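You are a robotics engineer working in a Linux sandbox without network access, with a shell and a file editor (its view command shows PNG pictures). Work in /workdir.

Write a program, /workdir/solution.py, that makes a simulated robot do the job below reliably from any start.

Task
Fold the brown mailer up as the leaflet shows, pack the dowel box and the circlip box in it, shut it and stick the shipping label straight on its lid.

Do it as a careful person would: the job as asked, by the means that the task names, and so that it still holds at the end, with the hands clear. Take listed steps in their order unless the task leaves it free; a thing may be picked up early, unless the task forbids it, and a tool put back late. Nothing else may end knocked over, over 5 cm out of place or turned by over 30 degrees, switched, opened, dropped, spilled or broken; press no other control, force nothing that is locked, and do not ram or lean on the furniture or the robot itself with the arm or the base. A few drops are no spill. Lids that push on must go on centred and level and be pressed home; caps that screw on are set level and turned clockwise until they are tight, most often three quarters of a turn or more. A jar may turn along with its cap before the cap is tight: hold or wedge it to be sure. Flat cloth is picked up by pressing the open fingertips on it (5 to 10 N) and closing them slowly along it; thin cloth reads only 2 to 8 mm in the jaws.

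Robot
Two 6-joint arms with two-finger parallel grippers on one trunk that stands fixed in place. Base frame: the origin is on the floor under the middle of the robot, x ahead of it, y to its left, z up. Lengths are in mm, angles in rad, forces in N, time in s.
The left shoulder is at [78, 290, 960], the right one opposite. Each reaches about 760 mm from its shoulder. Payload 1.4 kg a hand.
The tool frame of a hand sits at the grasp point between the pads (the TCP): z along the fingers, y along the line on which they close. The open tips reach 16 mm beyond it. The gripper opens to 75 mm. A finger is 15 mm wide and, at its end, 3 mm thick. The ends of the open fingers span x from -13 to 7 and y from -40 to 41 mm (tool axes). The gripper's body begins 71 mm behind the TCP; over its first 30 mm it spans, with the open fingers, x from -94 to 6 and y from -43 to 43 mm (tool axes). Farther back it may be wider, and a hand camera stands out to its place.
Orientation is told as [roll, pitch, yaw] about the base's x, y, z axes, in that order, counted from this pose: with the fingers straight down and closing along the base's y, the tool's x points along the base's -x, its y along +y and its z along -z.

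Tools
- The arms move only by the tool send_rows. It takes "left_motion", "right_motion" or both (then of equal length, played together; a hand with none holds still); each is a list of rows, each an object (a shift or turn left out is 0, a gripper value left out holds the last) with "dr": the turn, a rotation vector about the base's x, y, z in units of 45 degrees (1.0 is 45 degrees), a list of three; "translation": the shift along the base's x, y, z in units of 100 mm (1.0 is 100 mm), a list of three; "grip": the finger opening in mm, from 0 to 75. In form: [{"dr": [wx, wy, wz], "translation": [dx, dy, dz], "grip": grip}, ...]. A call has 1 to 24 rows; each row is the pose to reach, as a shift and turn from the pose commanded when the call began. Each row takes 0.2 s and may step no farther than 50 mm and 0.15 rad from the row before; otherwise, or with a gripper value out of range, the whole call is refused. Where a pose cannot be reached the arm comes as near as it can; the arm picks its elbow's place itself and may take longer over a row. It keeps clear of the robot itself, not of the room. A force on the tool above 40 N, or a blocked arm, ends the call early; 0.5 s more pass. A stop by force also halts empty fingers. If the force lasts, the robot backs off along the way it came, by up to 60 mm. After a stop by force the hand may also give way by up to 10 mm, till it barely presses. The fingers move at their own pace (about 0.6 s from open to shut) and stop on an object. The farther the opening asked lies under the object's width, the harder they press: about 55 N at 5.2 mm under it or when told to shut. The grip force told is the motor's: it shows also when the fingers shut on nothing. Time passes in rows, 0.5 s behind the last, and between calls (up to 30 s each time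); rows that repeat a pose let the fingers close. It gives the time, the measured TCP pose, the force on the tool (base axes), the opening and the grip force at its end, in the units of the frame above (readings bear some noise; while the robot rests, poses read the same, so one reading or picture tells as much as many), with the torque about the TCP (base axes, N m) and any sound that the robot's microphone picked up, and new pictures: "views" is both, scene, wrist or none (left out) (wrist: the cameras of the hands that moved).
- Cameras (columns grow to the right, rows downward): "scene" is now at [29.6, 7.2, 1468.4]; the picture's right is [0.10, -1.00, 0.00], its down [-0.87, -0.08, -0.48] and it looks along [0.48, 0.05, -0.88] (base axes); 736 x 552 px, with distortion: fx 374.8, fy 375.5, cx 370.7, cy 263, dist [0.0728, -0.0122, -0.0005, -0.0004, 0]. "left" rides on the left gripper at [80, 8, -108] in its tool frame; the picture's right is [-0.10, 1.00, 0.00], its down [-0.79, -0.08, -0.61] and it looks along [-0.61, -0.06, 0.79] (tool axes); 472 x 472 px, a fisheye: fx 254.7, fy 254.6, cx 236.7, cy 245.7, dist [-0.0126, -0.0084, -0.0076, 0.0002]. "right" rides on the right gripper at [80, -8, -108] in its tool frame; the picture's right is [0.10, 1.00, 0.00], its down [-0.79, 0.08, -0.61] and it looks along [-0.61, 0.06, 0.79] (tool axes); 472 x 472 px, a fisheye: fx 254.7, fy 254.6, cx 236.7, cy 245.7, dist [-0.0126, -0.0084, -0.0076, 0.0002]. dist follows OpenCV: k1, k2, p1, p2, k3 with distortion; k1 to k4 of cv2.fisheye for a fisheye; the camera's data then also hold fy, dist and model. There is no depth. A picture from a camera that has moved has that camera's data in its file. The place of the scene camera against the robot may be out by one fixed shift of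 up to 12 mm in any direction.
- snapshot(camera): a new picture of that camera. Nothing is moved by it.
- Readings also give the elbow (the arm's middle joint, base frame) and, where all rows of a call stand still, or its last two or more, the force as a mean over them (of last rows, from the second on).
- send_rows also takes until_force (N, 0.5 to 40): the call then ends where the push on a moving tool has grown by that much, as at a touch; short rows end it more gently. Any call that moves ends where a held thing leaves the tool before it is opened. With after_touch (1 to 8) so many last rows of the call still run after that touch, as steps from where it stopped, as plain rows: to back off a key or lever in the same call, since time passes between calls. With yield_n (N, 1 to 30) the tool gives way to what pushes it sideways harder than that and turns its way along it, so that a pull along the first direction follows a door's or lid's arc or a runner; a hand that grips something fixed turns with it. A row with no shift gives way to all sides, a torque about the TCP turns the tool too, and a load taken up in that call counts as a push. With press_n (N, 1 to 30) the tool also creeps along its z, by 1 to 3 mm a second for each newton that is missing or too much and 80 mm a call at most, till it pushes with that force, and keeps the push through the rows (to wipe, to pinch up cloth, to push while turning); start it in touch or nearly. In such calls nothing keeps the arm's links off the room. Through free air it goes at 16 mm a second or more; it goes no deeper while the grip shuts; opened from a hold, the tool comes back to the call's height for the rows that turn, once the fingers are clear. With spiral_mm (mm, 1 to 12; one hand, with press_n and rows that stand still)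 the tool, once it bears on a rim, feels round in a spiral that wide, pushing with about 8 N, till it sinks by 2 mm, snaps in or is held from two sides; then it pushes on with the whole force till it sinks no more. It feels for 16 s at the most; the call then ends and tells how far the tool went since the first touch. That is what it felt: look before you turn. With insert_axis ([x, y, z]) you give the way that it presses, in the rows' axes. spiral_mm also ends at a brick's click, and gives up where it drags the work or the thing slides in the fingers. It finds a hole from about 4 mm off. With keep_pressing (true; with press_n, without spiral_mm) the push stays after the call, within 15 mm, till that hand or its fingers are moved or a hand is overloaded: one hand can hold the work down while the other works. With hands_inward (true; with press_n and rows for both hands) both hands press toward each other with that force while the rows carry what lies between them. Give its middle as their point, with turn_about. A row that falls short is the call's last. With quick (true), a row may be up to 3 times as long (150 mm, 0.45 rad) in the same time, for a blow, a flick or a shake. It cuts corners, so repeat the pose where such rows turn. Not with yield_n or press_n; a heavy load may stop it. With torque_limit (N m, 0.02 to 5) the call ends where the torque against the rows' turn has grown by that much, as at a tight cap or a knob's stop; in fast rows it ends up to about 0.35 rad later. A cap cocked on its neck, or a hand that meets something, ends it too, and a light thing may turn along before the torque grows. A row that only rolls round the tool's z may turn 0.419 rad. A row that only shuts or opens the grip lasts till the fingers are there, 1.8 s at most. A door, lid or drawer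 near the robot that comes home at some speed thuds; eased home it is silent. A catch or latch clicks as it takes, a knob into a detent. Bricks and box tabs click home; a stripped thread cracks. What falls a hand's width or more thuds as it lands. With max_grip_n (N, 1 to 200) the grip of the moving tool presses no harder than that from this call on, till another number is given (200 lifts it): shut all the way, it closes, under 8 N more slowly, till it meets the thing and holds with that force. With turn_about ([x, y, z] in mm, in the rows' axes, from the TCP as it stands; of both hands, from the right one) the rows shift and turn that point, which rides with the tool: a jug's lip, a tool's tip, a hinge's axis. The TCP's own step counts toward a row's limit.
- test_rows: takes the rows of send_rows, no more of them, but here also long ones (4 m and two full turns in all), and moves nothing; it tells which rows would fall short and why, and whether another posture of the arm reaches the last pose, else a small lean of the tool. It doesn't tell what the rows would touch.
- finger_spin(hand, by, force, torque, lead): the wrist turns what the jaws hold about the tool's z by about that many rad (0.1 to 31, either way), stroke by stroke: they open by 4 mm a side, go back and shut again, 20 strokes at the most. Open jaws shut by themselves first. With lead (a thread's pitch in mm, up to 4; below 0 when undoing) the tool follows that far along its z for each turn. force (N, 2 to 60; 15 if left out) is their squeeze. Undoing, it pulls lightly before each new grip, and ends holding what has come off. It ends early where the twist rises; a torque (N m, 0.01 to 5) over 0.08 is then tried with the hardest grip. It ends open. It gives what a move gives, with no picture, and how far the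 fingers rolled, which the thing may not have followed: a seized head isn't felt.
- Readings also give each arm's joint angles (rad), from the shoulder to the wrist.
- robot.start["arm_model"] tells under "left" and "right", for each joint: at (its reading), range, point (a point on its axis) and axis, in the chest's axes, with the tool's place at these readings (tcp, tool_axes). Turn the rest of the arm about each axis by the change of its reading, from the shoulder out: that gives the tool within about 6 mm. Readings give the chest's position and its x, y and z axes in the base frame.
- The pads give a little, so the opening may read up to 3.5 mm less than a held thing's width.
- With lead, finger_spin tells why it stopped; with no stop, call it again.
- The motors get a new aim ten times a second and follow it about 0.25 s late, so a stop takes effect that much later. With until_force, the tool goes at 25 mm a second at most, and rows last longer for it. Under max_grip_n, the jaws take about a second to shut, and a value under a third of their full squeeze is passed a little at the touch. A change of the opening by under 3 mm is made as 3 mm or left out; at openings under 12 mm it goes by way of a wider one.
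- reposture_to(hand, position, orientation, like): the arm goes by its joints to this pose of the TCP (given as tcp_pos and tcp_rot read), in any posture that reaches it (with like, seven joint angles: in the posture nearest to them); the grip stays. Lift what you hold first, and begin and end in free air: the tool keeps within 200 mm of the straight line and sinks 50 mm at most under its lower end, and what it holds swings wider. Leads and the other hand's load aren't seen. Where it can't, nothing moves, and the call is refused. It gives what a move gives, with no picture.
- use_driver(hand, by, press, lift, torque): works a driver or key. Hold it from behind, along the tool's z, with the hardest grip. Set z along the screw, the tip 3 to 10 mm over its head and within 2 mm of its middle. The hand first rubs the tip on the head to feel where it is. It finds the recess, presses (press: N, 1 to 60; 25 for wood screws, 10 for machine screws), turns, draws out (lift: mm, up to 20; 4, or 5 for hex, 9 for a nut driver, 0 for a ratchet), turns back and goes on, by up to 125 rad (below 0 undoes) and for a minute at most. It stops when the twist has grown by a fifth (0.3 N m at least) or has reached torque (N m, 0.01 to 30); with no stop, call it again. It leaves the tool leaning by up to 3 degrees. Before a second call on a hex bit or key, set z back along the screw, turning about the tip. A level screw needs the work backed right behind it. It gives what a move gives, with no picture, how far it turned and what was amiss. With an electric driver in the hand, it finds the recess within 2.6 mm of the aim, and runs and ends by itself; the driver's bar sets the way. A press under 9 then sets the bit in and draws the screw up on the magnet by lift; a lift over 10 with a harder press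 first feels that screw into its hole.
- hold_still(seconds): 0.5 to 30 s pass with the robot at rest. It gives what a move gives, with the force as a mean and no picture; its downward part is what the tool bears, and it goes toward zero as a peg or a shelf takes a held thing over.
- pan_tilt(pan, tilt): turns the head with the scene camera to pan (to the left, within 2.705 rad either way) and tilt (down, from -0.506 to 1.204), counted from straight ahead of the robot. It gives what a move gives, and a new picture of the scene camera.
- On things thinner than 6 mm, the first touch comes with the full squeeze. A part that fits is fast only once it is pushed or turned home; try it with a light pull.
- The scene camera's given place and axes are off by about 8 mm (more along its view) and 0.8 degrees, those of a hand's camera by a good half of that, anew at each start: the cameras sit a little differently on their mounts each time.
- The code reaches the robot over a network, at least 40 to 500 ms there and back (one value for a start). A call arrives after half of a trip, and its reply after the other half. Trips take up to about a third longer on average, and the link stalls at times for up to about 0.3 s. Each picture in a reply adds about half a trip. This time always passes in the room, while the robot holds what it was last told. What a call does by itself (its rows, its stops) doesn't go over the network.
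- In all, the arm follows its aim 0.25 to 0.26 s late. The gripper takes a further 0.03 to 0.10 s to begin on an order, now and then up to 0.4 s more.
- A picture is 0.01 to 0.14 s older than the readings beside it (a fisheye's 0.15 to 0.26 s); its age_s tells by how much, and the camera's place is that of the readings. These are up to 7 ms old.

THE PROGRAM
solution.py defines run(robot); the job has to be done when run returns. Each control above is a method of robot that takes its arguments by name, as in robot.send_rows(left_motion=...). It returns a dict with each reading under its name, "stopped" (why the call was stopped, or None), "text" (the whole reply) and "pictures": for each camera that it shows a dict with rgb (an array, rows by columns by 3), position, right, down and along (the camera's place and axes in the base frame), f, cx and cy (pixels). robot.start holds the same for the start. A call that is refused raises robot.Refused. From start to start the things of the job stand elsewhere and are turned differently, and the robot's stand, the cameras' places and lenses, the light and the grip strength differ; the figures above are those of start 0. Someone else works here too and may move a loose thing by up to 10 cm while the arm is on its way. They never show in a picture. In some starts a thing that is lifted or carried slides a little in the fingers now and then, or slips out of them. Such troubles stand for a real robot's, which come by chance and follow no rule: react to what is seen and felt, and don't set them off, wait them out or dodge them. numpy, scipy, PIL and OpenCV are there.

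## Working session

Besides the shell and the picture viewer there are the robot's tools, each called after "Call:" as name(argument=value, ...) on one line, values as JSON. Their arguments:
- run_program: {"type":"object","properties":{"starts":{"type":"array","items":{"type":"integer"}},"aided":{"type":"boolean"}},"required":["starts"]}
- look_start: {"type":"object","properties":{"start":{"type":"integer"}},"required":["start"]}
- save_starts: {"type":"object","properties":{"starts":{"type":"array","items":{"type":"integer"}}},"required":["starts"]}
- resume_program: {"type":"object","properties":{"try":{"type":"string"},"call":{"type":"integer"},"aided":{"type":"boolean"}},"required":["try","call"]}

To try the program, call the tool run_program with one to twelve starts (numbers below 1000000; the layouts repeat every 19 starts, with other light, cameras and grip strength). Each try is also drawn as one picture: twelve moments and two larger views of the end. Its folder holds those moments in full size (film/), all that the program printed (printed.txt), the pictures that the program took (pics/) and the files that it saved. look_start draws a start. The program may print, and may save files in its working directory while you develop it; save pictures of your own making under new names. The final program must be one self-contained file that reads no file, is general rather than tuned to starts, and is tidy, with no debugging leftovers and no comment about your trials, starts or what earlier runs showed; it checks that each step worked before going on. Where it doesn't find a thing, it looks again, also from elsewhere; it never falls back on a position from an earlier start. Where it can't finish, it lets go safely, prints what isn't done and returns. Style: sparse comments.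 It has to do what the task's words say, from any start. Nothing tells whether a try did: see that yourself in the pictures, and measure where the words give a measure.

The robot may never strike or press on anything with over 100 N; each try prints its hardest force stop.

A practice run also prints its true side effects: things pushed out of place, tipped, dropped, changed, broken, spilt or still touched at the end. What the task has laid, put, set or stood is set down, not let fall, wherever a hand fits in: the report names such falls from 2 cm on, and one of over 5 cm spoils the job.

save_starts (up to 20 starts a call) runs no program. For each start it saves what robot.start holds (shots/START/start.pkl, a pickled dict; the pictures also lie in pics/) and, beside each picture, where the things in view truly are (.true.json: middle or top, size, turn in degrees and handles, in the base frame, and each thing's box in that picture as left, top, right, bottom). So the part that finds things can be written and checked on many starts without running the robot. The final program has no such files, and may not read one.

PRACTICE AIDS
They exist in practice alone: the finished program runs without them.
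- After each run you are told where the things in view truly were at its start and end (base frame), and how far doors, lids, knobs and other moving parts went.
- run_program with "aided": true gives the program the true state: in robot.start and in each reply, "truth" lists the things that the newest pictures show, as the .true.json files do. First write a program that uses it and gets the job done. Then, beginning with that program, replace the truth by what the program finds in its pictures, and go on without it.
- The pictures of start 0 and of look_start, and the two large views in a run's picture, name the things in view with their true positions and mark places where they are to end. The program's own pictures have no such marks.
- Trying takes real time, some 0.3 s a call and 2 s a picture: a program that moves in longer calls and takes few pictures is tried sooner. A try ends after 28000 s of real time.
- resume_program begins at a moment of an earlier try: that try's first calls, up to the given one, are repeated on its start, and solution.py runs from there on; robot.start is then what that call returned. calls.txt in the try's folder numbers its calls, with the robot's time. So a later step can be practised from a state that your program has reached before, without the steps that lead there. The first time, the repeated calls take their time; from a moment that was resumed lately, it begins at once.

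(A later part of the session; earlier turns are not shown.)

```bash
cd /workdir && python dev/verdict.py 103; cat dev/verdict.py | head -40; for f in runs/103_*/log.txt; do echo -n "$f: "; grep 'seat_side [RL]\[-\?87' $f | sed 's/.*lag\(\[[^]]*\]\).* g\([0-9.]*\).*/\1\2/' | tr -d ' ' | tr '\n' ' '; echo; done | cut -c1-250
```

```text
103_start39 n=362 t=889 bw=91 fw=89 lbe=90 lfe=90 lid=91 liw=87 llw=103 low=90 lwt=93 rbe=90 rfe=90 riw=88 rlw=103 row=90 rwt=91 tf=88
    dowel box@317 X28 Y5 z751 yaw-90 tilt0 [743.0, 760.0]
    circlip box@362 X-31 Y1 z752 yaw-89 tilt0 [743.0, 761.0]
    shipping label@362 X18 Y4 z802 yaw1 tilt2 [800.0, 804.0]
103_start41 n=363 t=751 bw=91 fw=89 lbe=90 lfe=90 lid=91 liw=94 llw=103 low=90 lwt=85 rbe=90 rfe=90 riw=88 rlw=103 row=90 rwt=91 tf=88
    dowel box@306 X28 Y4 z751 yaw-89 tilt0 [743.0, 760.0]
    circlip box@363 X-33 Y-2 z752 yaw89 tilt0 [743.0, 761.0]
    shipping label@363 X13 Y2 z802 yaw0 tilt3 [800.0, 805.0]
103_start42 n=348 t=729 bw=91 fw=89 lbe=90 lfe=90 lid=91 liw=91 llw=103 low=90 lwt=88 rbe=90 rfe=90 riw=97 rlw=103 row=90 rwt=82 tf=88
    dowel box@303 X30 Y3 z751 yaw-90 tilt0 [743.0, 760.0]
    circlip box@348 X-30 Y-0 z752 yaw-90 tilt0 [743.0, 761.0]
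    shipping label@348 X20 Y2 z802 yaw1 tilt3 [800.0, 804.0]
103_start43 n=378 t=827 bw=91 fw=89 lbe=90 lfe=90 lid=92 liw=89 llw=103 low=90 lwt=90 rbe=90 rfe=90 riw=97 rlw=102 row=90 rwt=82 tf=88
    dowel box@378 X26 Y2 z751 yaw-90 tilt0 [743.0, 760.0]
    circlip box@333 X-35 Y5 z752 yaw89 tilt0 [743.0, 761.0]
    shipping label@378 X19 Y4 z802 yaw2 tilt3 [800.0, 804.0]
103_start44 n=356 t=884 bw=91 fw=89 lbe=90 lfe=90 lid=92 liw=94 llw=103 low=90 lwt=86 rbe=90 rfe=90 riw=99 rlw=103 row=90 rwt=81 tf=88
    dowel box@311 X25 Y-2 z751 yaw88 tilt0 [743.0, 760.0]
    circlip box@311 X-35 Y3 z752 yaw89 tilt0 [743.0, 761.0]
    shipping label@356 X24 Y5 z802 yaw-2 tilt3 [800.0, 804.0]
103_start46 n=345 t=710 bw=91 fw=89 lbe=90 lfe=90 lid=92 liw=93 llw=103 low=90 lwt=86 rbe=90 rfe=90 riw=87 rlw=103 row=90 rwt=92 tf=88
    dowel box@300 X28 Y5 z751 yaw-88 tilt0 [743.0, 760.0]
    circlip box@345 X-33 Y1 z752 yaw-89 tilt0 [743.0, 761.0]
    shipping label@345 X18 Y4 z802 yaw1 tilt2 [800.0, 804.0]
103_start48 n=365 t=774 bw=91 fw=89 lbe=90 lfe=90 lid=92 liw=89 llw=103 low=90 lwt=91 rbe=90 rfe=90 riw=98 rlw=103 row=90 rwt=81 tf=88
    dowel box@320 X29 Y3 z751 yaw-90 tilt0 [743.0, 760.0]
    circlip box@320 X-32 Y5 z752 yaw-90 tilt0 [743.0, 761.0]
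    shipping label@365 X17 Y4 z802 yaw1 tilt3 [800.0, 804.0]
103_start50 n=344 t=749 bw=91 fw=89 lbe=90 lfe=90 lid=91 liw=97 llw=103 low=90 lwt=82 rbe=90 rfe=90 riw=87 rlw=103 row=90 rwt=92 tf=88
    dowel box@299 X29 Y4 z751 yaw89 tilt0 [743.0, 760.0]
    circlip box@299 X-30 Y2 z752 yaw-90 tilt0 [743.0, 761.0]
    shipping label@344 X15 Y-0 z802 yaw2 tilt3 [800.0, 804.0]
103_start52 n=350 t=770 bw=91 fw=89 lbe=90 lfe=90 lid=91 liw=91 llw=103 low=90 lwt=88 rbe=90 rfe=90 riw=90 rlw=103 row=90 rwt=89 tf=88
    dowel box@305 X25 Y6 z751 yaw-90 tilt0 [743.0, 760.0]
    circlip box@305 X-34 Y3 z752 yaw-90 tilt0 [743.0, 761.0]
    shipping label@350 X18 Y3 z802 yaw1 tilt2 [800.0, 804.0]
103_start53 n=331 t=746 bw=91 fw=89 lbe=90 lfe=90 lid=91 liw=94 llw=103 low=90 lwt=85 rbe=90 rfe=90 riw=91 rlw=103 row=90 rwt=89 tf=88
    dowel box@286 X29 Y9 z751 yaw-90 tilt0 [743.0, 760.0]
    circlip box@286 X-32 Y6 z752 yaw89 tilt0 [743.0, 761.0]
    shipping label@331 X16 Y-0 z802 yaw1 tilt3 [800.0, 804.0]
103_start54 n=348 t=736 bw=91 fw=89 lbe=90 lfe=90 lid=92 liw=87 llw=103 low=90 lwt=92 rbe=90 rfe=90 riw=95 rlw=103 row=90 rwt=85 tf=88
    dowel box@303 X27 Y4 z751 yaw89 tilt0 [743.0, 760.0]
    circlip box@303 X-35 Y9 z752 yaw-90 tilt0 [743.0, 761.0]
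    shipping label@348 X18 Y4 z802 yaw-1 tilt3 [800.0, 804.0]
103_start55 n=374 t=780 bw=91 fw=89 lbe=90 lfe=90 lid=92 liw=86 llw=103 low=90 lwt=94 rbe=90 rfe=90 riw=96 rlw=103 row=90 rwt=83 tf=88
    dowel box@329 X29 Y5 z751 yaw-89 tilt0 [743.0, 760.0]
    circlip box@374 X-31 Y2 z752 yaw89 tilt0 [743.0, 761.0]
    shipping label@374 X24 Y4 z802 yaw-2 tilt3 [800.0, 804.0]
import pickle,sys,glob,numpy as np
def stream(f):
    with open(f,'rb') as h:
        while True:
            try: yield pickle.load(h)
            except EOFError: return
def short(n): return ''.join(w[0] for w in n.split()[2:]) if n.count(' ')>2 else 'lid'
for pat in sys.argv[1:]:
  for d in sorted(glob.glob('/workdir/runs/'+pat+'*')):
    A={};T={};M=None;t=0
    for n,c,r in stream(d+'/replies.pkl'):
        t=r['time_s']
        for x in r.get('truth',[]):
            if 'now' in x: A[short(x['name'])]=x['now']
            elif x['name']=='brown mailer': M=x
            elif 'yaw' in x and M: T[x['name']]=(x,M,n)
    if M is None: print(d,'no truth'); continue
    o=d.split('/')[-1]+f' n={n} t={t:.0f} '+' '.join(f'{k}={v:.0f}' for k,v in sorted(A.items()))
    for k in('dowel box','circlip box','shipping label'):
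        if k in T:
            x,m,n=T[k]; a=np.radians(m['yaw']); dx,dy=np.subtract(x['centre'][:2],m['centre'][:2])
            o+=f"\n    {k}@{n} X{dx*np.cos(a)+dy*np.sin(a):.0f} Y{-dx*np.sin(a)+dy*np.cos(a):.0f} z{x['centre'][2]:.0f} yaw{(x['yaw']-m['yaw']+90)%180-90:.0f} tilt{x['tilt']} {x['foot_top_z']}"
    print(o)
runs/103_start39/log.txt: [0.-3.1.]10.9 [0.-3.2.]10.9 [-1.-3.-1.]13.6 [2.-5.-2.]13.6 
runs/103_start41/log.txt: [1.-2.0.]11.0 [2.2.5.]11.0 [0.-1.2.]13.7 
runs/103_start42/log.txt: [-1.-1.1.]13.6 [-4.2.3.]13.6 
runs/103_start43/log.txt: [-3.2.4.]12.9 [-6.-3.0.]12.5 [-0.6.5.]13.1 [2.0.3.]12.7 
runs/103_start44/log.txt: [2.2.16.]9.9 [1.5.16.]9.9 [1.6.15.]9.9 [1.7.15.]10.1 [-0.-3.3.]12.5 [-2.-6.1.]12.2 
runs/103_start46/log.txt: [0.-1.0.]11.6 [3.2.4.]12.5 [-0.-2.1.]12.5 
runs/103_start48/log.txt: [-1.2.3.]13.8 [2.-8.-2.]11.5 
runs/103_start50/log.txt: [-0.-1.4.]12.6 [1.-3.1.]12.6 [2.-0.0.]13.6 
runs/103_start52/log.txt: [1.-1.0.]11.2 [-2.-4.1.]12.2 
runs/103_start53/log.txt: [-0.2.2.]13.7 [-2.2.4.]12.2 [-0.-3.1.]12.2 
runs/103_start54/log.txt: [0.6.4.]13.1 [-3.-4.-0.]12.4 [-1.1.3.]13.7 
runs/103_start55/log.txt: [-3.2.3.]13.7 [-7.-0.2.]13.2 [-2.-4.-1.]11.8 
```

View /workdir/runs/103_start43/film.png

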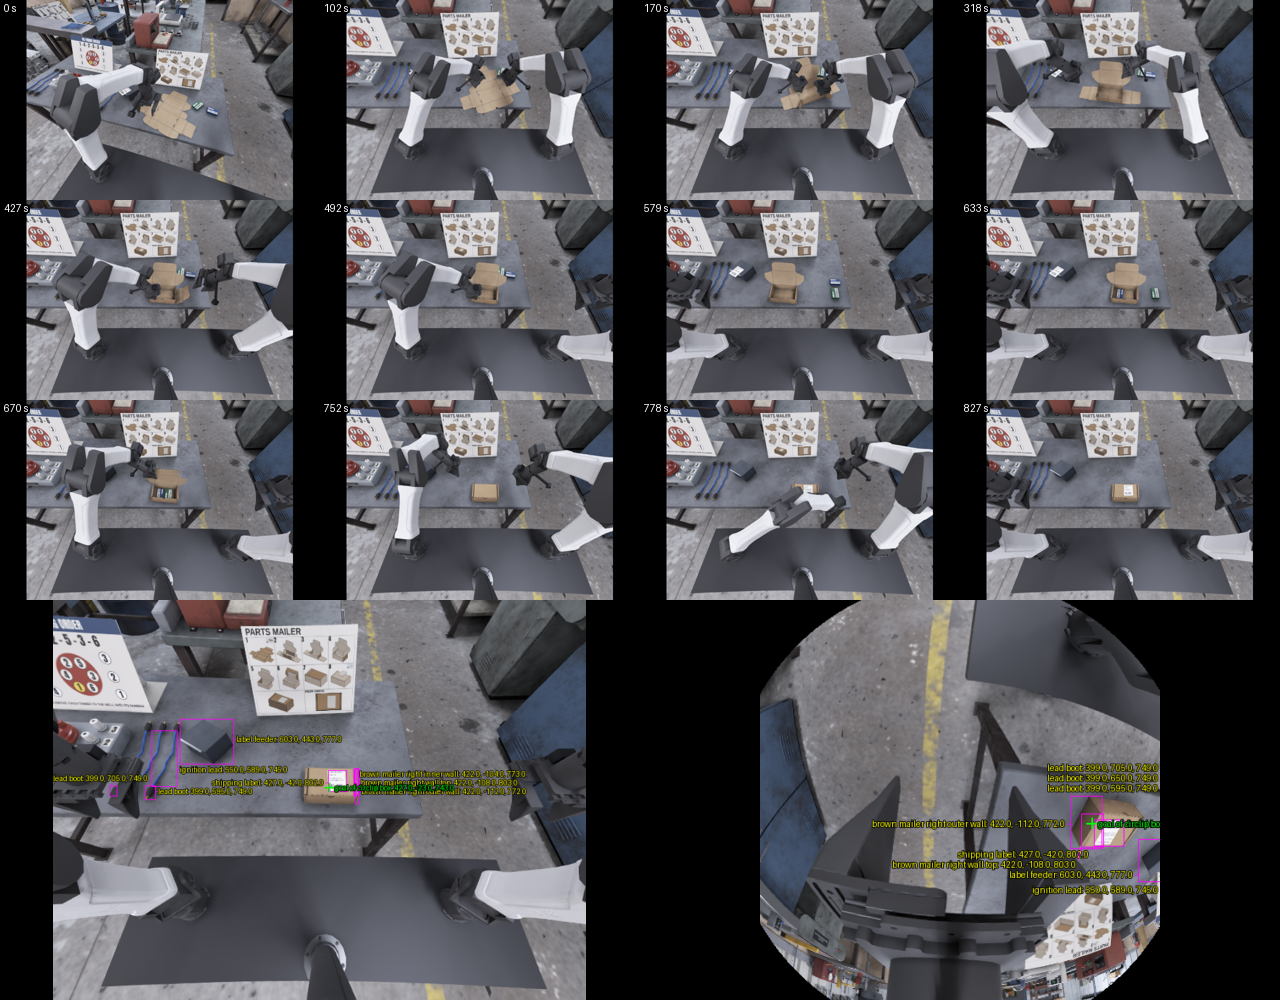

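```bash
cd /workdir && for s in 42 48 39; do echo == $s; grep -E 'seat_side|click' runs/103_start$s/log.txt | cut -c1-170; grep -oE '^[0-9]+ [a-z_/]+|[rl]wt=[0-9]+( |$)' runs/103_start$s/log.txt | grep -B1 -E 'wt=(8|9)' | tr '\n' ' ' | cut -c1-900; echo; done; for f in runs/103_*/log.txt; do python - $f <<'E'
import sys,re,collections
L=open(sys.argv[1]).read().split('\n'); c=collections.Counter()
for l in L:
    m=re.match(r'\d+ (\S+) [RL]\[',l)
    if m: c['/'.join(m.group(1).split('/')[-2:])]+=1
keys=['raise_front/hook','raise_back/pinch','fold_ears/fold_ear','raise_side/hook','latch_side/roll_side','take_front/pinch','take_lid/pinch','fold_wing/pinch','shut_lid/fold_tuck','stick_label/take_label','stick_label/lay_label','stage_box/pick_box','stage_box/put_box','pack_box/pick_box','pack_box/put_box','drag_blank']
print(sys.argv[1][9:16],*[f'{k.split("/")[0][:7]}/{k.split("/")[-1][:4]}:{c[k]}' for k in keys],'left:',sum('left the tool' in l for l in L),'blocked:',sum('blocked' in l for l in L),'reach:',sum('out of reach' in l for l in L))
E
done
```

```text
== 42
178 !! heard: click, click
178 first_side/latch_side/seat_side L[-87.  22.   7.] lag[-1. -1.  1.] f[ 1. -1. 16.] g13.6 M304,-127,-107 lwt=90 liw=91
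179 first_side/latch_side/seat_side L[-85.   0.  95.] lag[-3. -2. -5.] f[-2. -2.  0.] g25.6 M304,-127,-107 
209 !! heard: click, click
210 second_side/latch_side/seat_side R[87. 22.  7.] lag[-4.  2.  3.] f[-2.  1. 16.] g13.6 M391,0,-93 riw=97 rwt=82
211 second_side/latch_side/seat_side R[85.  0. 95.] lag[ 2. -2. -4.] f[-0. -0. -1.] g25.6 M391,0,-93 
168 first_side/raise_side lwt=9  -- 175 first_side/latch_side/roll_side lwt=98  178 first_side/latch_side/seat_side lwt=90  -- 205 second_side/latch_side/roll_side rwt=84 206 second_side/latch_side/roll_side rwt=99 -- 210 second_side/latch_side/seat_side rwt=82 -- 343 stick_label/release rwt=82  lwt=88  

== 48
195 !! heard: click, click
195 first_side/latch_side/seat_side R[87. 22.  7.] lag[-1.  2.  3.] f[-1.  1. 17.] g13.8 M353,-7,-86 riw=98 rwt=81
196 first_side/latch_side/seat_side R[85. -0. 95.] lag[ 3. -2. -3.] f[-1. -0. -0.] g25.8 M353,-7,-86 
227 !! heard: click, click
227 second_side/latch_side/seat_side L[-87.  22.   7.] lag[ 2. -8. -2.] f[ 0. -3. 18.] g11.5 M398,-47,-89 liw=88 lwt=92
228 second_side/latch_side/seat_side L[-85.  -0.  95.] lag[-3. -3. -4.] f[-2. -1. -0.] g26.6 M398,-47,-89 
192 first_side/latch_side/roll_side rwt=93 195 first_side/latch_side/seat_side rwt=81 -- 222 second_side/latch_side/roll_side lwt=86 223 second_side/latch_side/roll_side lwt=99 -- 227 second_side/latch_side/seat_side lwt=92 -- 360 stick_label/release rwt=81  lwt=91  

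== 39
193 first_side/latch_side/seat_side R[87. 22.  7.] lag[ 0. -3.  1.] f[-1. -2. 21.] g10.9 M371,-62,-87 riw=110 rwt=70
195 first_side/latch_side/seat_side R[87. 22.  7.] lag[ 0. -3.  2.] f[-1. -2. 22.] g10.9 M371,-62,-87 
196 !! heard: click, click
197 first_side/latch_side/seat_side R[87. 22.  7.] lag[-1. -3. -1.] f[-2. -2. 18.] g13.6 M371,-62,-87 riw=87 rwt=93
198 first_side/latch_side/seat_side R[85.  0. 95.] lag[ 2. -4. -5.] f[-1.  1. -1.] g25.8 M371,-62,-87 
228 !! heard: click, click
229 second_side/latch_side/seat_side L[-87.  22.   7.] lag[ 2. -5. -2.] f[-1. -1. 18.] g13.6 M384,-3,-80 liw=86 lwt=94
230 second_side/latch_side/seat_side L[-85.   0.  95.] lag[-6. -2. -5.] f[-1.  0. -1.] g25.5 M384,-3,-80 
183 first_side/raise_side rwt=8  -- 190 first_side/latch_side/roll_side rwt=95 -- 197 first_side/latch_side/seat_side rwt=93 -- 219 second_side/raise_side lwt=8  -- 224 second_side/latch_side/roll_side lwt=86 225 second_side/latch_side/roll_side lwt=99 -- 229 second_side/latch_side/seat_side lwt=94 -- 357 stick_label/release rwt=91  lwt=93  

start39 raise_f/hook:7 raise_b/pinc:1 fold_ea/fold:8 raise_s/hook:6 latch_s/roll:6 take_fr/pinc:2 take_li/pinc:2 fold_wi/pinc:2 shut_li/fold:4 stick_l/take:3 stick_l/lay_:1 stage_b/pick:3 stage_b/put_:4 pack_bo/pick:6 pack_bo/put_:8 drag_bl/drag:7 left: 3 blocked: 0 reach: 0
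start41 raise_f/hook:7 raise_b/pinc:1 fold_ea/fold:8 raise_s/hook:6 latch_s/roll:6 take_fr/pinc:2 take_li/pinc:2 fold_wi/pinc:2 shut_li/fold:4 stick_l/take:3 stick_l/lay_:1 stage_b/pick:3 stage_b/put_:4 pack_bo/pick:6 pack_bo/put_:8 drag_bl/drag:6 left: 4 blocked: 0 reach: 13
start42 raise_f/hook:7 raise_b/pinc:1 fold_ea/fold:8 raise_s/hook:6 latch_s/roll:6 take_fr/pinc:2 take_li/pinc:2 fold_wi/pinc:2 shut_li/fold:4 stick_l/take:3 stick_l/lay_:1 stage_b/pick:3 stage_b/put_:4 pack_bo/pick:9 pack_bo/put_:8 drag_bl/drag:2 left: 4 blocked: 0 reach: 0
start43 raise_f/hook:3 raise_b/pinc:1 fold_ea/fold:8 raise_s/hook:6 latch_s/roll:6 take_fr/pinc:4 take_li/pinc:2 fold_wi/pinc:2 shut_li/fold:4 stick_l/take:3 stick_l/lay_:1 stage_b/pick:6 stage_b/put_:4 pack_bo/pick:6 pack_bo/put_:8 drag_bl/drag:3 left: 3 blocked: 0 reach: 0
start44 raise_f/hook:7 raise_b/pinc:1 fold_ea/fold:8 raise_s/hook:6 latch_s/roll:6 take_fr/pinc:2 take_li/pinc:2 fold_wi/pinc:2 shut_li/fold:4 stick_l/take:3 stick_l/lay_:1 stage_b/pick:6 stage_b/put_:8 pack_bo/pick:6 pack_bo/put_:8 drag_bl/drag:4 left: 3 blocked: 0 reach: 0
start46 raise_f/hook:7 raise_b/pinc:1 fold_ea/fold:8 raise_s/hook:6 latch_s/roll:6 take_fr/pinc:2 take_li/pinc:2 fold_wi/pinc:2 shut_li/fold:4 stick_l/take:3 stick_l/lay_:1 stage_b/pick:3 stage_b/put_:4 pack_bo/pick:9 pack_bo/put_:8 drag_bl/drag:2 left: 4 blocked: 0 reach: 0
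start48 raise_f/hook:7 raise_b/pinc:1 fold_ea/fold:8 raise_s/hook:6 latch_s/roll:6 take_fr/pinc:2 take_li/pinc:2 fold_wi/pinc:2 shut_li/fold:4 stick_l/take:3 stick_l/lay_:1 stage_b/pick:6 stage_b/put_:8 pack_bo/pick:10 pack_bo/put_:8 drag_bl/drag:4 left: 3 blocked: 0 reach: 0
start50 raise_f/hook:7 raise_b/pinc:1 fold_ea/fold:8 raise_s/hook:6 latch_s/roll:6 take_fr/pinc:2 take_li/pinc:2 fold_wi/pinc:2 shut_li/fold:4 stick_l/take:3 stick_l/lay_:1 stage_b/pick:6 stage_b/put_:8 pack_bo/pick:6 pack_bo/put_:8 drag_bl/drag:2 left: 3 blocked: 0 reach: 0
start52 raise_f/hook:7 raise_b/pinc:1 fold_ea/fold:8 raise_s/hook:6 latch_s/roll:6 take_fr/pinc:2 take_li/pinc:2 fold_wi/pinc:3 shut_li/fold:4 stick_l/take:3 stick_l/lay_:1 stage_b/pick:6 stage_b/put_:8 pack_bo/pick:6 pack_bo/put_:8 drag_bl/drag:1 left: 4 blocked: 0 reach: 0
start53 raise_f/hook:3 raise_b/pinc:1 fold_ea/fold:8 raise_s/hook:6 latch_s/roll:6 take_fr/pinc:2 take_li/pinc:2 fold_wi/pinc:2 shut_li/fold:4 stick_l/take:3 stick_l/lay_:1 stage_b/pick:3 stage_b/put_:4 pack_bo/pick:6 pack_bo/put_:8 drag_bl/drag:3 left: 3 blocked: 0 reach: 0
start54 raise_f/hook:7 raise_b/pinc:1 fold_ea/fold:8 raise_s/hook:6 latch_s/roll:6 take_fr/pinc:2 take_li/pinc:2 fold_wi/pinc:2 shut_li/fold:4 stick_l/take:3 stick_l/lay_:1 stage_b/pick:6 stage_b/put_:8 pack_bo/pick:6 pack_bo/put_:8 drag_bl/drag:2 left: 3 blocked: 0 reach: 0
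start55 raise_f/hook:7 raise_b/pinc:1 fold_ea/fold:10 raise_s/hook:6 latch_s/roll:6 take_fr/pinc:2 take_li/pinc:2 fold_wi/pinc:2 shut_li/fold:4 stick_l/take:3 stick_l/lay_:1 stage_b/pick:6 stage_b/put_:8 pack_bo/pick:6 pack_bo/put_:8 drag_bl/drag:4 left: 3 blocked: 0 reach: 11
```

```bash
cd /workdir && for s in 42 48 43; do echo == $s; sed -n '/== 3 the front/,/LOWER\|release/p' runs/103_start$s/log.txt | cut -c1-170; done; for s in 42 48; do echo == $s; sed -n '/== 8 pack/,/== 9/p' runs/103_start$s/log.txt | cut -c1-170; done
```

```text
== 42
59 == 3 the front wall t=122 real=390
62 raise_front/press/press L[-15.  92.   3.] lag[-4.  4. -4.] f[ 0.  1. 11.] g0.0 M352,-96,-59 
63 raise_front/press/press L[-15.  92.   8.] lag[ -6.   4. -11.] f[ 1.  0. 16.] g0.0 M352,-96,-59 
64   fit card [352. -97. -60.] share 0.97 err -0.3,-0.6,-0.7 bw=-0(0) [1]
66 raise_front/hook R[  52. -122.    0.] lag[-2.  0.  2.] f[-2. -1.  9.] g30.0 M352,-96,-59 
67 raise_front/hook R[  52. -113.   19.] lag[-1.  4.  0.] f[ 1. -6. -2.] g30.4 M353,-96,-59 z746 t5 bw=5
68 raise_front/hook R[  52. -113.   19.] lag[ 9. 54. 21.] f[-1. -1. -1.] g30.0 M353,-96,-59 bw=-0
69 raise_front/hook R[  52. -122.   42.] lag[ 0.  1. -0.] f[ 1. -1.  0.] g30.0 M353,-96,-59 
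71   fit card [353. -97. -59.] share 0.97 err -0.0,-0.9,-0.2 bw=-0(-0) [1]
73 raise_front/hook R[  52. -121.    0.] lag[-1. -1.  1.] f[-1. -1. 10.] g30.0 M353,-96,-59 
74 raise_front/hook R[  52. -113.   19.] lag[-1.  3.  0.] f[ 2. -7. -1.] g30.4 M354,-96,-59 z746 t5 bw=5
75 raise_front/hook R[  52. -113.   19.] lag[1. 1. 2.] f[ 0. -8. -0.] g30.4 M354,-96,-59 z747 t5 
76 raise_front R[ 52.  60. 155.] lag[-0.  4.  2.] f[-0. -3.  0.] g30.0 M402,-67,-59 z795 t93 fw=5 bw=93
77 raise_front/pinch R[ 52.  60. 146.] lag[-2. -4.  3.] f[1. 0. 2.] g2.4 M401,-68,-59 z795 t91 fw=1
78 raise_front/release L[-15.  92.  31.] lag[-3.  1. -4.] f[-0.  0. -0.] g0.0 M401,-67,-59 z796 t91 
== 48
81 == 3 the front wall t=168 real=415
84 raise_front/press/press R[15. 92.  3.] lag[ 3.  3. -3.] f[ 0.  1. 11.] g0.0 M351,46,-129 
85 raise_front/press/press R[15. 92.  7.] lag[ 4.  1. -8.] f[-0. -0. 15.] g0.0 M351,46,-129 
86   fit card [ 345.   51. -128.] share 0.95 err -6.3,5.2,1.0 bw=-1(-0) [1]
88 raise_front/hook L[ -52. -122.    0.] lag[3. 0. 1.] f[ 1. -0.  6.] g30.4 M351,46,-129 
89 raise_front/hook L[ -52. -113.   19.] lag[1. 3. 0.] f[ 0. -5. -2.] g31.0 M351,46,-129 z746 t5 bw=5
90 raise_front/hook L[ -52. -113.   19.] lag[-9. 53. 22.] f[ 0. -0.  1.] g30.6 M351,46,-129 bw=0
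91 raise_front/hook L[ -52. -122.   42.] lag[ 0. -1.  1.] f[-1. -1.  0.] g30.6 M351,46,-129 
93   fit card [ 345.   51. -128.] share 0.95 err -6.0,5.2,0.9 bw=-1(0) [1]
95 raise_front/hook L[ -52. -121.    0.] lag[2. 0. 1.] f[ 1. -0.  8.] g30.4 M351,46,-129 
96 raise_front/hook L[ -52. -113.   19.] lag[-1.  3.  0.] f[-0. -6. -1.] g31.0 M352,46,-129 z746 t5 bw=5
97 raise_front/hook L[ -52. -113.   19.] lag[-1.  1.  2.] f[ 0. -8.  1.] g31.0 M352,46,-129 z747 t5 
98 raise_front L[-52.  60. 155.] lag[-1.  4.  1.] f[ 1. -5. -1.] g30.7 M395,10,-129 z795 t92 bw=92 fw=5
99 raise_front/pinch L[-52.  60. 146.] lag[ 2. -4.  3.] f[-0.  0.  2.] g2.6 M393,12,-129 z795 t90 fw=2
100 raise_front/release R[15. 92. 31.] lag[ 2. -0. -4.] f[ 1.  1. -1.] g0.0 M393,12,-129 z796 t90 
== 43
49 == 3 the front wall t=113 real=324
52 raise_front/press/press L[-15.  92.   3.] lag[-2.  1. -4.] f[-2. -2. 10.] g0.0 M426,-63,-69 
53 raise_front/press/press L[-15.  92.   3.] lag[-3. -1. -5.] f[-1. -1. 16.] g0.0 M426,-63,-69 
54   fit card [434. -63. -69.] share 0.96 err 8.4,-0.1,-0.2 bw=-1(0) [1]
56 raise_front/hook R[  52. -122.    0.] lag[-2.  0.  1.] f[-1. -1.  9.] g29.6 M426,-63,-69 
57 raise_front/hook R[  52. -113.   19.] lag[-2.  2. -1.] f[ 0. -5. -0.] g30.2 M426,-63,-69 z746 t5 bw=5
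58 raise_front/hook R[  52. -113.   19.] lag[ 1. -1.  0.] f[-0. -8. -0.] g30.2 M426,-63,-69 z745 t4 
59 raise_front R[ 52.  60. 155.] lag[ 2.  1. -0.] f[ 0. -4. -0.] g29.8 M480,-42,-69 z795 t94 fw=4 bw=94
60 raise_front/pinch R[ 52.  60. 146.] lag[-1. -5.  0.] f[ 1. -2. -0.] g2.7 M476,-43,-69 z795 t89 fw=1 bw=89
61 raise_front/release L[-15.  92.  31.] lag[ -4.  -3. -12.] f[-1. -0. -1.] g0.0 M476,-43,-70 z796 t89 
== 42
213 == 8 packing t=474 real=1360
215 pack/slide/carry L[  2. -72.  42.] lag[-0. -0.  2.] f[-1. -3.  4.] g2.4 M369,-57,-97 
216 pack/slide/carry L[  2. -71.  42.] lag[-1. -0.  2.] f[-1. -0.  1.] g2.4 M369,-57,-97 
217   fit card [369. -59. -97.] share 0.84 err -0.0,-1.8,0.4  [1]
218 pack/slide/carry/renew_hold L[-52. -52.  42.] lag[-4. -1.  0.] f[-1. -3. 15.] g2.4 M369,-58,-97 
219 pack/slide/release L[-52. -52.  87.] lag[-3. -4. -6.] f[ 0.  1. -1.] g28.4 M369,-58,-97 
221   fit card [369. -59. -97.] share 0.87 err 0.2,-0.8,-0.3 lid=-28(-27) [1]
222   fit blue [ 340. -417.    0.] share 0.66 err -1.0,1.4,0.2 [1]
225   fit blue [ 340. -421.  180.] share 1.00 err -1.3,-3.2,-0.2 [1]
226 pack/pack_box/pick_box R[364.  10.   7.] lag[-0.  1.  9.] f[ 0. -3. 12.] g67.2 M369,-58,-97 
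227 pack/pack_box/pick_box R[364.   9.   0.] lag[-0.  6.  4.] f[-0. -0.  2.] g0.0 M369,-58,-97 
228 pack/pack_box/pick_box R[364.  10.  82.] lag[-0. -2. -3.] f[-0. -0. -0.] g74.4 M369,-58,-97 
230   fit card [369. -59. -97.] share 0.88 err 0.2,-0.7,-0.3 lid=-27(-27) [1]
231   fit blue [ 334. -352.   -7.] share 0.65 err -0.9,-1.0,-2.2 [1]
234   fit blue [ 333. -354.  175.] share 1.00 err -2.0,-3.4,-0.2 [1]
235 pack/pack_box/pick_box R[298.  -5.   7.] lag[ 1. -1.  1.] f[ 0. -0.  0.] g66.4 M369,-58,-97 
236 pack/pack_box/pick_box R[297.  -5.   7.] lag[ 0. -1.  0.] f[-1. -1.  2.] g44.0 M369,-58,-97 
237 pack/pack_box/pick_box R[298.  -5.  47.] lag[-0. -5. -5.] f[ 1.  0. -2.] g44.0 M369,-58,-97 
238   fit card [369. -59. -97.] share 0.87 err 0.2,-0.7,-0.3 lid=-27(-26) [1]
241 pack/pack_box/put_box R[-33.  -1.  96.] lag[ 2. -2.  0.] f[ 1. -1.  0.] g44.0 M369,-58,-97 
242   fit blue [-2.  1. -2.] share 0.85 err 0.2,-2.2,-2.2 [1]
243 pack/pack_box/put_box R[-34.  -2.  10.] lag[ 5. -3.  2.] f[ 0. -0.  3.] g44.0 M369,-58,-97 
244 pack/pack_box/put_box R[-34.  -2.  10.] lag[ 3. -1. -0.] f[ 0. -0. -0.] g52.0 M369,-58,-97 
245 pack/pack_box/put_box R[-34.  -2.  96.] lag[ 2.  0. -5.] f[ 0. -0. -1.] g52.0 M369,-58,-97 
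247   fit card [369. -59. -97.] share 0.87 err 0.1,-0.8,-0.3 lid=-28(-26) [1]
248   fit green [ 516. -353.  -77.] share 0.90 err -2.3,-1.5,1.7 [1]
251   fit green [ 517. -354.  -79.] share 1.00 err -1.4,-2.1,0.2 [1]
252 pack/pack_box/pick_box R[281. 186.   6.] lag[1. 1. 3.] f[-0. -0.  1.] g72.0 M369,-58,-97 
253 pack/pack_box/pick_box R[281. 185.   4.] lag[1. 1. 3.] f[-0.  0.  1.] g49.2 M369,-58,-97 
254 pack/pack_box/pick_box R[281. 186.  46.] lag[ 0. -3. -7.] f[ 1. -1. -1.] g49.2 M369,-58,-97 
255   fit card [369. -59. -97.] share 0.86 err 0.1,-0.9,-0.3 lid=-28(-26) [1]
258 pack/pack_box/put_box R[27. -1. 95.] lag[ 2. -1. -2.] f[ 1. -0. -1.] g49.2 M369,-58,-97 
259   fit green [ 2. -8. 13.] share 0.50 err -0.8,7.1,13.6 [1]
260 pack/pack_box/put_box R[26.  2.  9.] lag[ 3. -3.  2.] f[ 2. -0.  3.] g49.2 M369,-58,-97 
261 pack/pack_box/put_box R[26.  2.  9.] lag[ 0. -0.  2.] f[-0.  0.  1.] g57.2 M369,-58,-97 
262 pack/pack_box/put_box R[26.  2. 95.] lag[ 2. -2. -3.] f[ 0. -0.  0.] g57.2 M369,-58,-97 
264   fit card [369. -59. -97.] share 0.86 err 0.2,-0.9,-0.2 lid=-28(-26) [1]
264 == 9 the wings t=558 real=1509
== 48
230 == 8 packing t=516 real=1310
232 pack/slide/carry R[ 15. -81.  42.] lag[-1.  2.  1.] f[0. 1. 3.] g2.6 M373,-10,-90 
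233 pack/slide/carry R[ 16. -82.  42.] lag[-1.  3.  0.] f[2. 2. 2.] g2.6 M373,-10,-90 
234   fit card [368.  -4. -89.] share 0.78 err -4.8,6.3,0.6  [1]
235 pack/slide/carry/renew_hold R[ 52. -52.  42.] lag[ 4. -2. -1.] f[ 2. -2. 14.] g2.6 M373,-9,-90 
236 pack/slide/release R[ 52. -52.  87.] lag[ 2. -3. -4.] f[ 0. -1.  0.] g27.5 M373,-9,-90 
238   fit card [367.  -4. -89.] share 0.82 err -6.0,5.1,1.2 lid=-28(-26) [1]
239   fit green [ 458. -339.   46.] share 0.81 err -1.9,7.0,2.3 [1]
242   fit green [ 459. -341.  225.] share 0.99 err -0.7,5.0,1.0 [1]
243 pack/pack_box/pick_box R[344.  80.   6.] lag[-0. -1.  1.] f[-1.  0.  1.] g72.0 M373,-9,-90 
244 pack/pack_box/pick_box R[344.  81.   5.] lag[-1. -1.  2.] f[-1. -0.  1.] g49.0 M373,-9,-90 
245 pack/pack_box/pick_box R[344.  80.  46.] lag[-1. -4. -7.] f[0. 0. 0.] g49.0 M373,-9,-90 
246   fit card [367.  -4. -89.] share 0.82 err -6.0,5.0,1.2 lid=-28(-26) [1]
249 pack/pack_box/put_box R[27. -1. 95.] lag[ 1. -3. -2.] f[ 1. -1. -1.] g49.0 M373,-9,-90 
250   fit green [ 3. -9. 15.] share 0.48 err -7.9,14.3,17.2 [1]
251 pack/pack_box/put_box R[26.  4.  9.] lag[ 3. -5.  2.] f[ 0. -1.  4.] g49.0 M373,-9,-90 
252 pack/pack_box/put_box R[26.  4.  9.] lag[-1. -4.  0.] f[ 0.  1. -1.] g57.0 M373,-9,-90 
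253 pack/pack_box/put_box R[26.  4. 95.] lag[ 1. -2. -5.] f[ 1. -1. -1.] g57.0 M373,-9,-90 
255   fit card [367.  -4. -89.] share 0.81 err -5.9,5.1,1.3 lid=-28(-26) [1]
256   fit blue [ 572. -339.  -43.] share 0.48 err -8.5,10.5,2.6 [1]
259   fit blue [ 578. -341.  135.] share 0.99 err -2.6,7.5,1.2 [1]
260 pack/pack_box/pick_box R[337. 199.   7.] lag[ 1. -2.  2.] f[-0. -0.  0.] g67.0 M373,-9,-90 
261 pack/pack_box/pick_box R[337. 200.   6.] lag[ 2. -2.  2.] f[-0. -1.  1.] g43.8 M373,-9,-90 
262 pack/pack_box/pick_box R[337. 199.  47.] lag[ 0. -4. -8.] f[ 0.  3. -1.] g35.0 M373,-9,-90 
263 pack/pack_box/pick_box R[337. 199.  82.] lag[ 0. -4. -8.] f[0. 0. 0.] g75.0 M373,-9,-90 
265   fit card [367.  -4. -89.] share 0.81 err -5.9,5.1,1.3 lid=-28(-26) [1]
266   fit blue [ 567. -339.  -41.] share 0.45 err -8.0,10.0,2.4 [1]
269   fit blue [ 573. -342.  138.] share 0.99 err -2.4,6.9,0.6 [1]
270 pack/pack_box/pick_box R[338. 193.   7.] lag[-0. -1.  2.] f[-1. -0.  0.] g67.0 M373,-9,-90 
271 pack/pack_box/pick_box R[338. 194.   6.] lag[-0. -1.  2.] f[ 1. -2.  0.] g43.8 M373,-9,-90 
272 pack/pack_box/pick_box R[338. 193.  47.] lag[-0. -4. -7.] f[-1. -0. -1.] g43.8 M373,-9,-90 
273   fit card [367.  -4. -89.] share 0.81 err -5.9,5.0,1.3 lid=-28(-26) [1]
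276 pack/pack_box/put_box R[-33.  -1.  96.] lag[ 2. -3. -3.] f[ 1. -1. -1.] g43.8 M373,-9,-90 
277   fit blue [ 0.  1. -2.] share 0.70 err -7.8,4.7,-0.9 [1]
278 pack/pack_box/put_box R[-34.   1.  10.] lag[ 3. -4.  4.] f[ 1. -1.  4.] g43.8 M373,-9,-90 
279 pack/pack_box/put_box R[-34.   1.  10.] lag[ 1. -2.  2.] f[ 1. -0.  1.] g51.8 M373,-9,-90 
280 pack/pack_box/put_box R[-34.   1.  96.] lag[ 2. -3. -6.] f[ 0. -1.  1.] g51.8 M373,-9,-90 
282   fit card [367.  -4. -89.] share 0.81 err -5.9,5.0,1.3 lid=-28(-26) [1]
282 == 9 the wings t=601 real=1447
```

```bash
cd /workdir && for f in runs/0[89]*/log.txt runs/103*/log.txt; do n=$(grep -c 'raise_front/hook [RL]' $f); [ $n -gt 0 ] && echo -n "${f:5:11}:$n "; done; echo; for s in 41 55; do grep -B1 -A1 'out of reach' runs/103_start$s/log.txt | cut -c1-200 | head -24; done; grep -A12 'fold_ear ' runs/103_start55/log.txt | cut -c1-200 | head -50
```

```text
086_start0/:3 086_start13:3 086_start16:3 086_start2/:3 086_start9/:3 087_start0/:7 087_start11:7 087_start13:3 087_start16:3 087_start2/:3 087_start9/:3 088_start16:7 088_start17:7 088_start5/:7 088_start7/:7 088_start9/:7 093_start0/:3 093_start11:7 093_start13:3 093_start2/:3 093_start7/:7 093_start9/:3 094_start11:7 094_start22:7 094_start23:7 094_start24:3 094_start25:7 094_start27:3 094_start29:3 094_start31:7 094_start33:7 094_start34:3 094_start36:7 103_start39:7 103_start41:7 103_start42:7 103_start43:3 103_start44:7 103_start46:7 103_start48:7 103_start50:7 103_start52:7 103_start53:3 103_start54:7 103_start55:7 
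324 stick_label L[-30. -49. 114.] lag[ 0. -5. -3.] f[ 2.  1. -1.] g8.7 M421,-8,-86 
325 !! left hand out of reach, approached as far as the arm can: row 1 (row 1: the arm would meet the other arm; short by 18.0 mm and 0.0 rad)
326 !! left hand out of reach, approached as far as the arm can: row 1 (row 1: the arm would meet the other arm; short by 29.0 mm and 0.122 rad)
327 !! left hand out of reach, approached as far as the arm can: row 1 (row 1: the arm would meet the other arm; short by 20.0 mm and 0.087 rad)
328 !! left hand out of reach, approached as far as the arm can: row 1 (row 1: the arm would meet the other arm; short by 32.0 mm and 0.14 rad)
329 !! left hand out of reach, approached as far as the arm can: row 1 (row 1: the arm would meet the other arm; short by 37.0 mm and 0.14 rad)
330 !! left hand out of reach, approached as far as the arm can: row 1 (row 1: the arm would meet the other arm; short by 37.0 mm and 0.14 rad)
331 !! left hand out of reach, approached as far as the arm can: row 1 (row 1: the arm would meet the other arm; short by 36.0 mm and 0.14 rad)
333 stick_label/release R[20. 25. 91.] lag[ 4.  0. -5.] f[-0. -3. -1.] g0.0 M421,-8,-86 
--
349 stick_label/release R[38. 28. 91.] lag[ 3.  0. -5.] f[-1.  2. -0.] g0.0 M421,-8,-86 
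351 !! right hand out of reach, approached as far as the arm can: row 3 (row 3: the arm would meet the other arm; short by 6.0 mm and 0.0 rad)
352 !! right hand out of reach, approached as far as the arm can: row 1 (row 1: the arm would meet the other arm; short by 10.0 mm and 0.017 rad)
353 !! right hand out of reach, approached as far as the arm can: row 1 (row 1: the arm would meet the other arm; short by 9.0 mm and 0.017 rad)
353 stick_label/press/press R[ 2. 28. 63.] lag[0. 1. 9.] f[ 1. -1.  0.] g0.0 M421,-8,-86 
354 !! right hand out of reach, approached as far as the arm can: row 1 (row 1: the arm would meet the other arm; short by 12.0 mm and 0.017 rad)
355 !! right hand out of reach, approached as far as the arm can: row 1 (row 1: the arm would meet the other arm; short by 13.0 mm and 0.017 rad)
355 stick_label/press/press R[ 2. 28. 55.] lag[ 0.  2. 17.] f[ 0. -0.  1.] g0.0 M421,-8,-86 
356 !! right hand out of reach, approached as far as the arm can: row 1 (row 1: the arm would meet the other arm; short by 9.0 mm and 0.017 rad)
357 stick_label/release R[ 2. 28. 91.] lag[ 2.  0. -5.] f[ 1. -4.  0.] g0.0 M421,-8,-86 
202 first_side/latch_side/seat_side L[-87.  22.   7.] lag[-3.  2.  3.] f[ 1. -1. 20.] g13.7 M337,134,-97 lwt=94 liw=86
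203 !! left hand out of reach, approached as far as the arm can: row 1 (row 1: the arm would meet the robot's body; short by 6.0 mm and 0.017 rad)
204 !! left hand out of reach, approached as far as the arm can: row 1 (row 1: the arm would meet the robot's body; short by 8.0 mm and 0.017 rad)
205 !! left hand out of reach, approached as far as the arm can: row 1 (row 1: the arm would meet the robot's body; short by 10.0 mm and 0.017 rad)
206 !! left hand out of reach, approached as far as the arm can: row 1 (row 1: the arm would meet the robot's body; short by 18.0 mm and 0.052 rad)
206 first_side/latch_side/seat_side L[-85.   0.  95.] lag[  0.  24. -86.] f[ 3. -0. 17.] g25.5 M337,135,-97 
207 !! left hand out of reach, approached as far as the arm can: row 1 (row 1: the arm would meet the robot's body; short by 35.0 mm and 0.0 rad)
208 !! left hand out of reach, approached as far as the arm can: row 1 (row 1: the arm would meet the robot's body; short by 38.0 mm and 0.105 rad)
209 !! left hand out of reach, approached as far as the arm can: row 1 (row 1: the arm would meet the robot's body; short by 25.0 mm and 0.122 rad)
210 !! left hand out of reach, approached as far as the arm can: row 1 (row 1: the arm would meet the robot's body; short by 24.0 mm and 0.14 rad)
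211 !! left hand out of reach, approached as far as the arm can: row 1 (row 1: the arm would meet the robot's body; short by 20.0 mm and 0.122 rad)
212 !! left hand out of reach, approached as far as the arm can: row 1 (row 1: the arm would meet the robot's body; short by 21.0 mm and 0.122 rad)
213 !! left hand out of reach, approached as far as the arm can: row 1 (row 1: the arm would meet the robot's body; short by 21.0 mm and 0.122 rad)
215   fit card [329. 134. -98.] share 0.99 err -8.1,-0.9,-0.9 bw=92(91) lid=-30(-27) [1]
136 fold_ears/fold_ear L[-54.  35.  12.] lag[-13.  10.  -0.] f[-3. -1.  1.] g0.0 M369,-77,-90 fw=91 lbe=110
138 fold_ears/fold_ear L[-100.    5.   85.] lag[ 1. -4. -3.] f[1. 1. 1.] g0.0 M369,-77,-90 bw=74 lbe=61
140   fit card [359. -77. -91.] share 0.79 err -10.0,-0.2,-0.7 bw=75(74) lid=-30(-29) [1]
140   fit card [359. -77. -91.] share 0.84 err -10.1,-0.3,-0.7 lbe=64(61) bw=75(74) lid=-31(-29) [1]
142 fold_ears/fold_ear L[-54.  36.  14.] lag[-3.  3.  2.] f[-1. -1.  1.] g0.0 M369,-76,-90 lbe=156
144 fold_ears/fold_ear L[-100.   13.   89.] lag[ 2. -3. -7.] f[-0. -1.  0.] g0.0 M369,-76,-90 lbe=89
146   fit card [359. -77. -90.] share 0.86 err -10.0,-1.0,-0.4 bw=72(72) lid=-29(-29) [1]
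146   fit card [359. -77. -90.] share 0.85 err -10.0,-1.0,-0.4 lbe=90(89) bw=72(72) lid=-29(-29) [1]
148 fold_ears/fold_ear L[-54. -35.  12.] lag[-3. -4. -1.] f[-0. -0.  0.] g0.0 M369,-76,-90 lfe=156
150 fold_ears/fold_ear L[-100.   -5.   85.] lag[-0. -4. -6.] f[ 1.  1. -1.] g0.0 M369,-76,-90 lfe=89
152   fit card [359. -76. -90.] share 0.88 err -10.2,-1.5,-0.1 bw=72(72) lid=-29(-29) [1]
152   fit card [359. -76. -90.] share 0.88 err -10.2,-1.5,-0.1 lfe=90(89) bw=72(72) lid=-29(-29) [1]
154 fold_ears/take_front L[-52. -55.  42.] lag[-1.  1.  6.] f[-1. -1.  1.] g33.9 M369,-75,-90 
155 fold_ears/take_front/pinch L[-52. -55.  42.] lag[-1.  1.  5.] f[-1.  0.  3.] g2.5 M369,-75,-89 
156 old_ears/take_front/hold_front/hold/renew_hold L[-52. -55.  42.] lag[-4.  1.  2.] f[-2.  0. 17.] g2.5 M369,-75,-89 
157 fold_ears/take_front/hand_over/release R[ 52. -55.  87.] lag[ 0. -1. -3.] f[ 0. -2. -1.] g28.3 M369,-75,-89 fw=89
159   fit card [358. -76. -89.] share 0.87 err -10.5,-1.0,-0.4  [1]
161 fold_ears/fold_ear R[54. 37. 14.] lag[3. 5. 1.] f[ 1. -1.  1.] g0.0 M369,-75,-89 rbe=154 bw=78
163 fold_ears/fold_ear R[100.  16.  91.] lag[-1. -4. -4.] f[-1. -0. -1.] g0.0 M369,-75,-89 rbe=88
165   fit card [359. -76. -89.] share 0.88 err -9.9,-1.2,-1.2 bw=76(75) lid=-33(-30) [1]
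165   fit card [359. -76. -89.] share 0.87 err -10.0,-1.1,-1.2 rbe=89(88) bw=76(75) lid=-33(-30) [1]
167 fold_ears/fold_ear R[ 54. -35.  12.] lag[ 3. -1. -2.] f[1. 1. 1.] g0.0 M370,-74,-88 rfe=155 bw=75
169 fold_ears/fold_ear R[100.  -5.  85.] lag[-1. -3. -4.] f[ 0. -1. -2.] g0.0 M370,-74,-88 rfe=89
171   fit card [360. -76. -89.] share 0.89 err -10.0,-1.7,-0.7 bw=76(75) lid=-33(-30) [1]
171   fit card [360. -76. -89.] share 0.89 err -10.0,-1.7,-0.7 rfe=90(89) bw=76(75) lid=-33(-30) [1]
171 == 6 one side t=372 real=904
174 first_side/carry L[-270.  -82.   42.] lag[-1.  3.  3.] f[ 0. -0.  1.] g2.2 M333,133,-96 
175 first_side/carry L[-269.  -85.   42.] lag[-1.  7.  3.] f[-0.  1.  3.] g2.2 M333,133,-96 
176   fit card [325. 132. -96.] share 0.96 err -8.2,-0.6,-0.3  [1]
177 first_side/carry/renew_hold L[-52. -55.  42.] lag[-3. -1.  2.] f[-2. -1. 14.] g2.2 M333,133,-96 
179 first_side/take_lid R[ 62. 108. 104.] lag[ 2. -2. -2.] f[-0. -0.  0.] g68.6 M333,133,-96 
180 first_side/take_lid/pinch R[ 62. 108. 104.] lag[ 1. -5.  3.] f[ 1. -0.  2.] g2.2 M333,133,-95 bw=68 lid=-6
181 first_side/take_lid R[37. 54. 62.] lag[-2. -7. -2.] f[0. 6. 3.] g2.2 M335,134,-95 bw=93 lid=-27
182 first_side/take_lid/hold/renew_hold R[37. 54. 62.] lag[ 2. -4. -7.] f[-0.  1. 11.] g2.2 M334,134,-95 
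183 first_side/take_lid/hand_over/release L[-52. -55.  87.] lag[ 1. -6. -1.] f[ 1. -0. -1.] g28.3 M334,134,-95 
```

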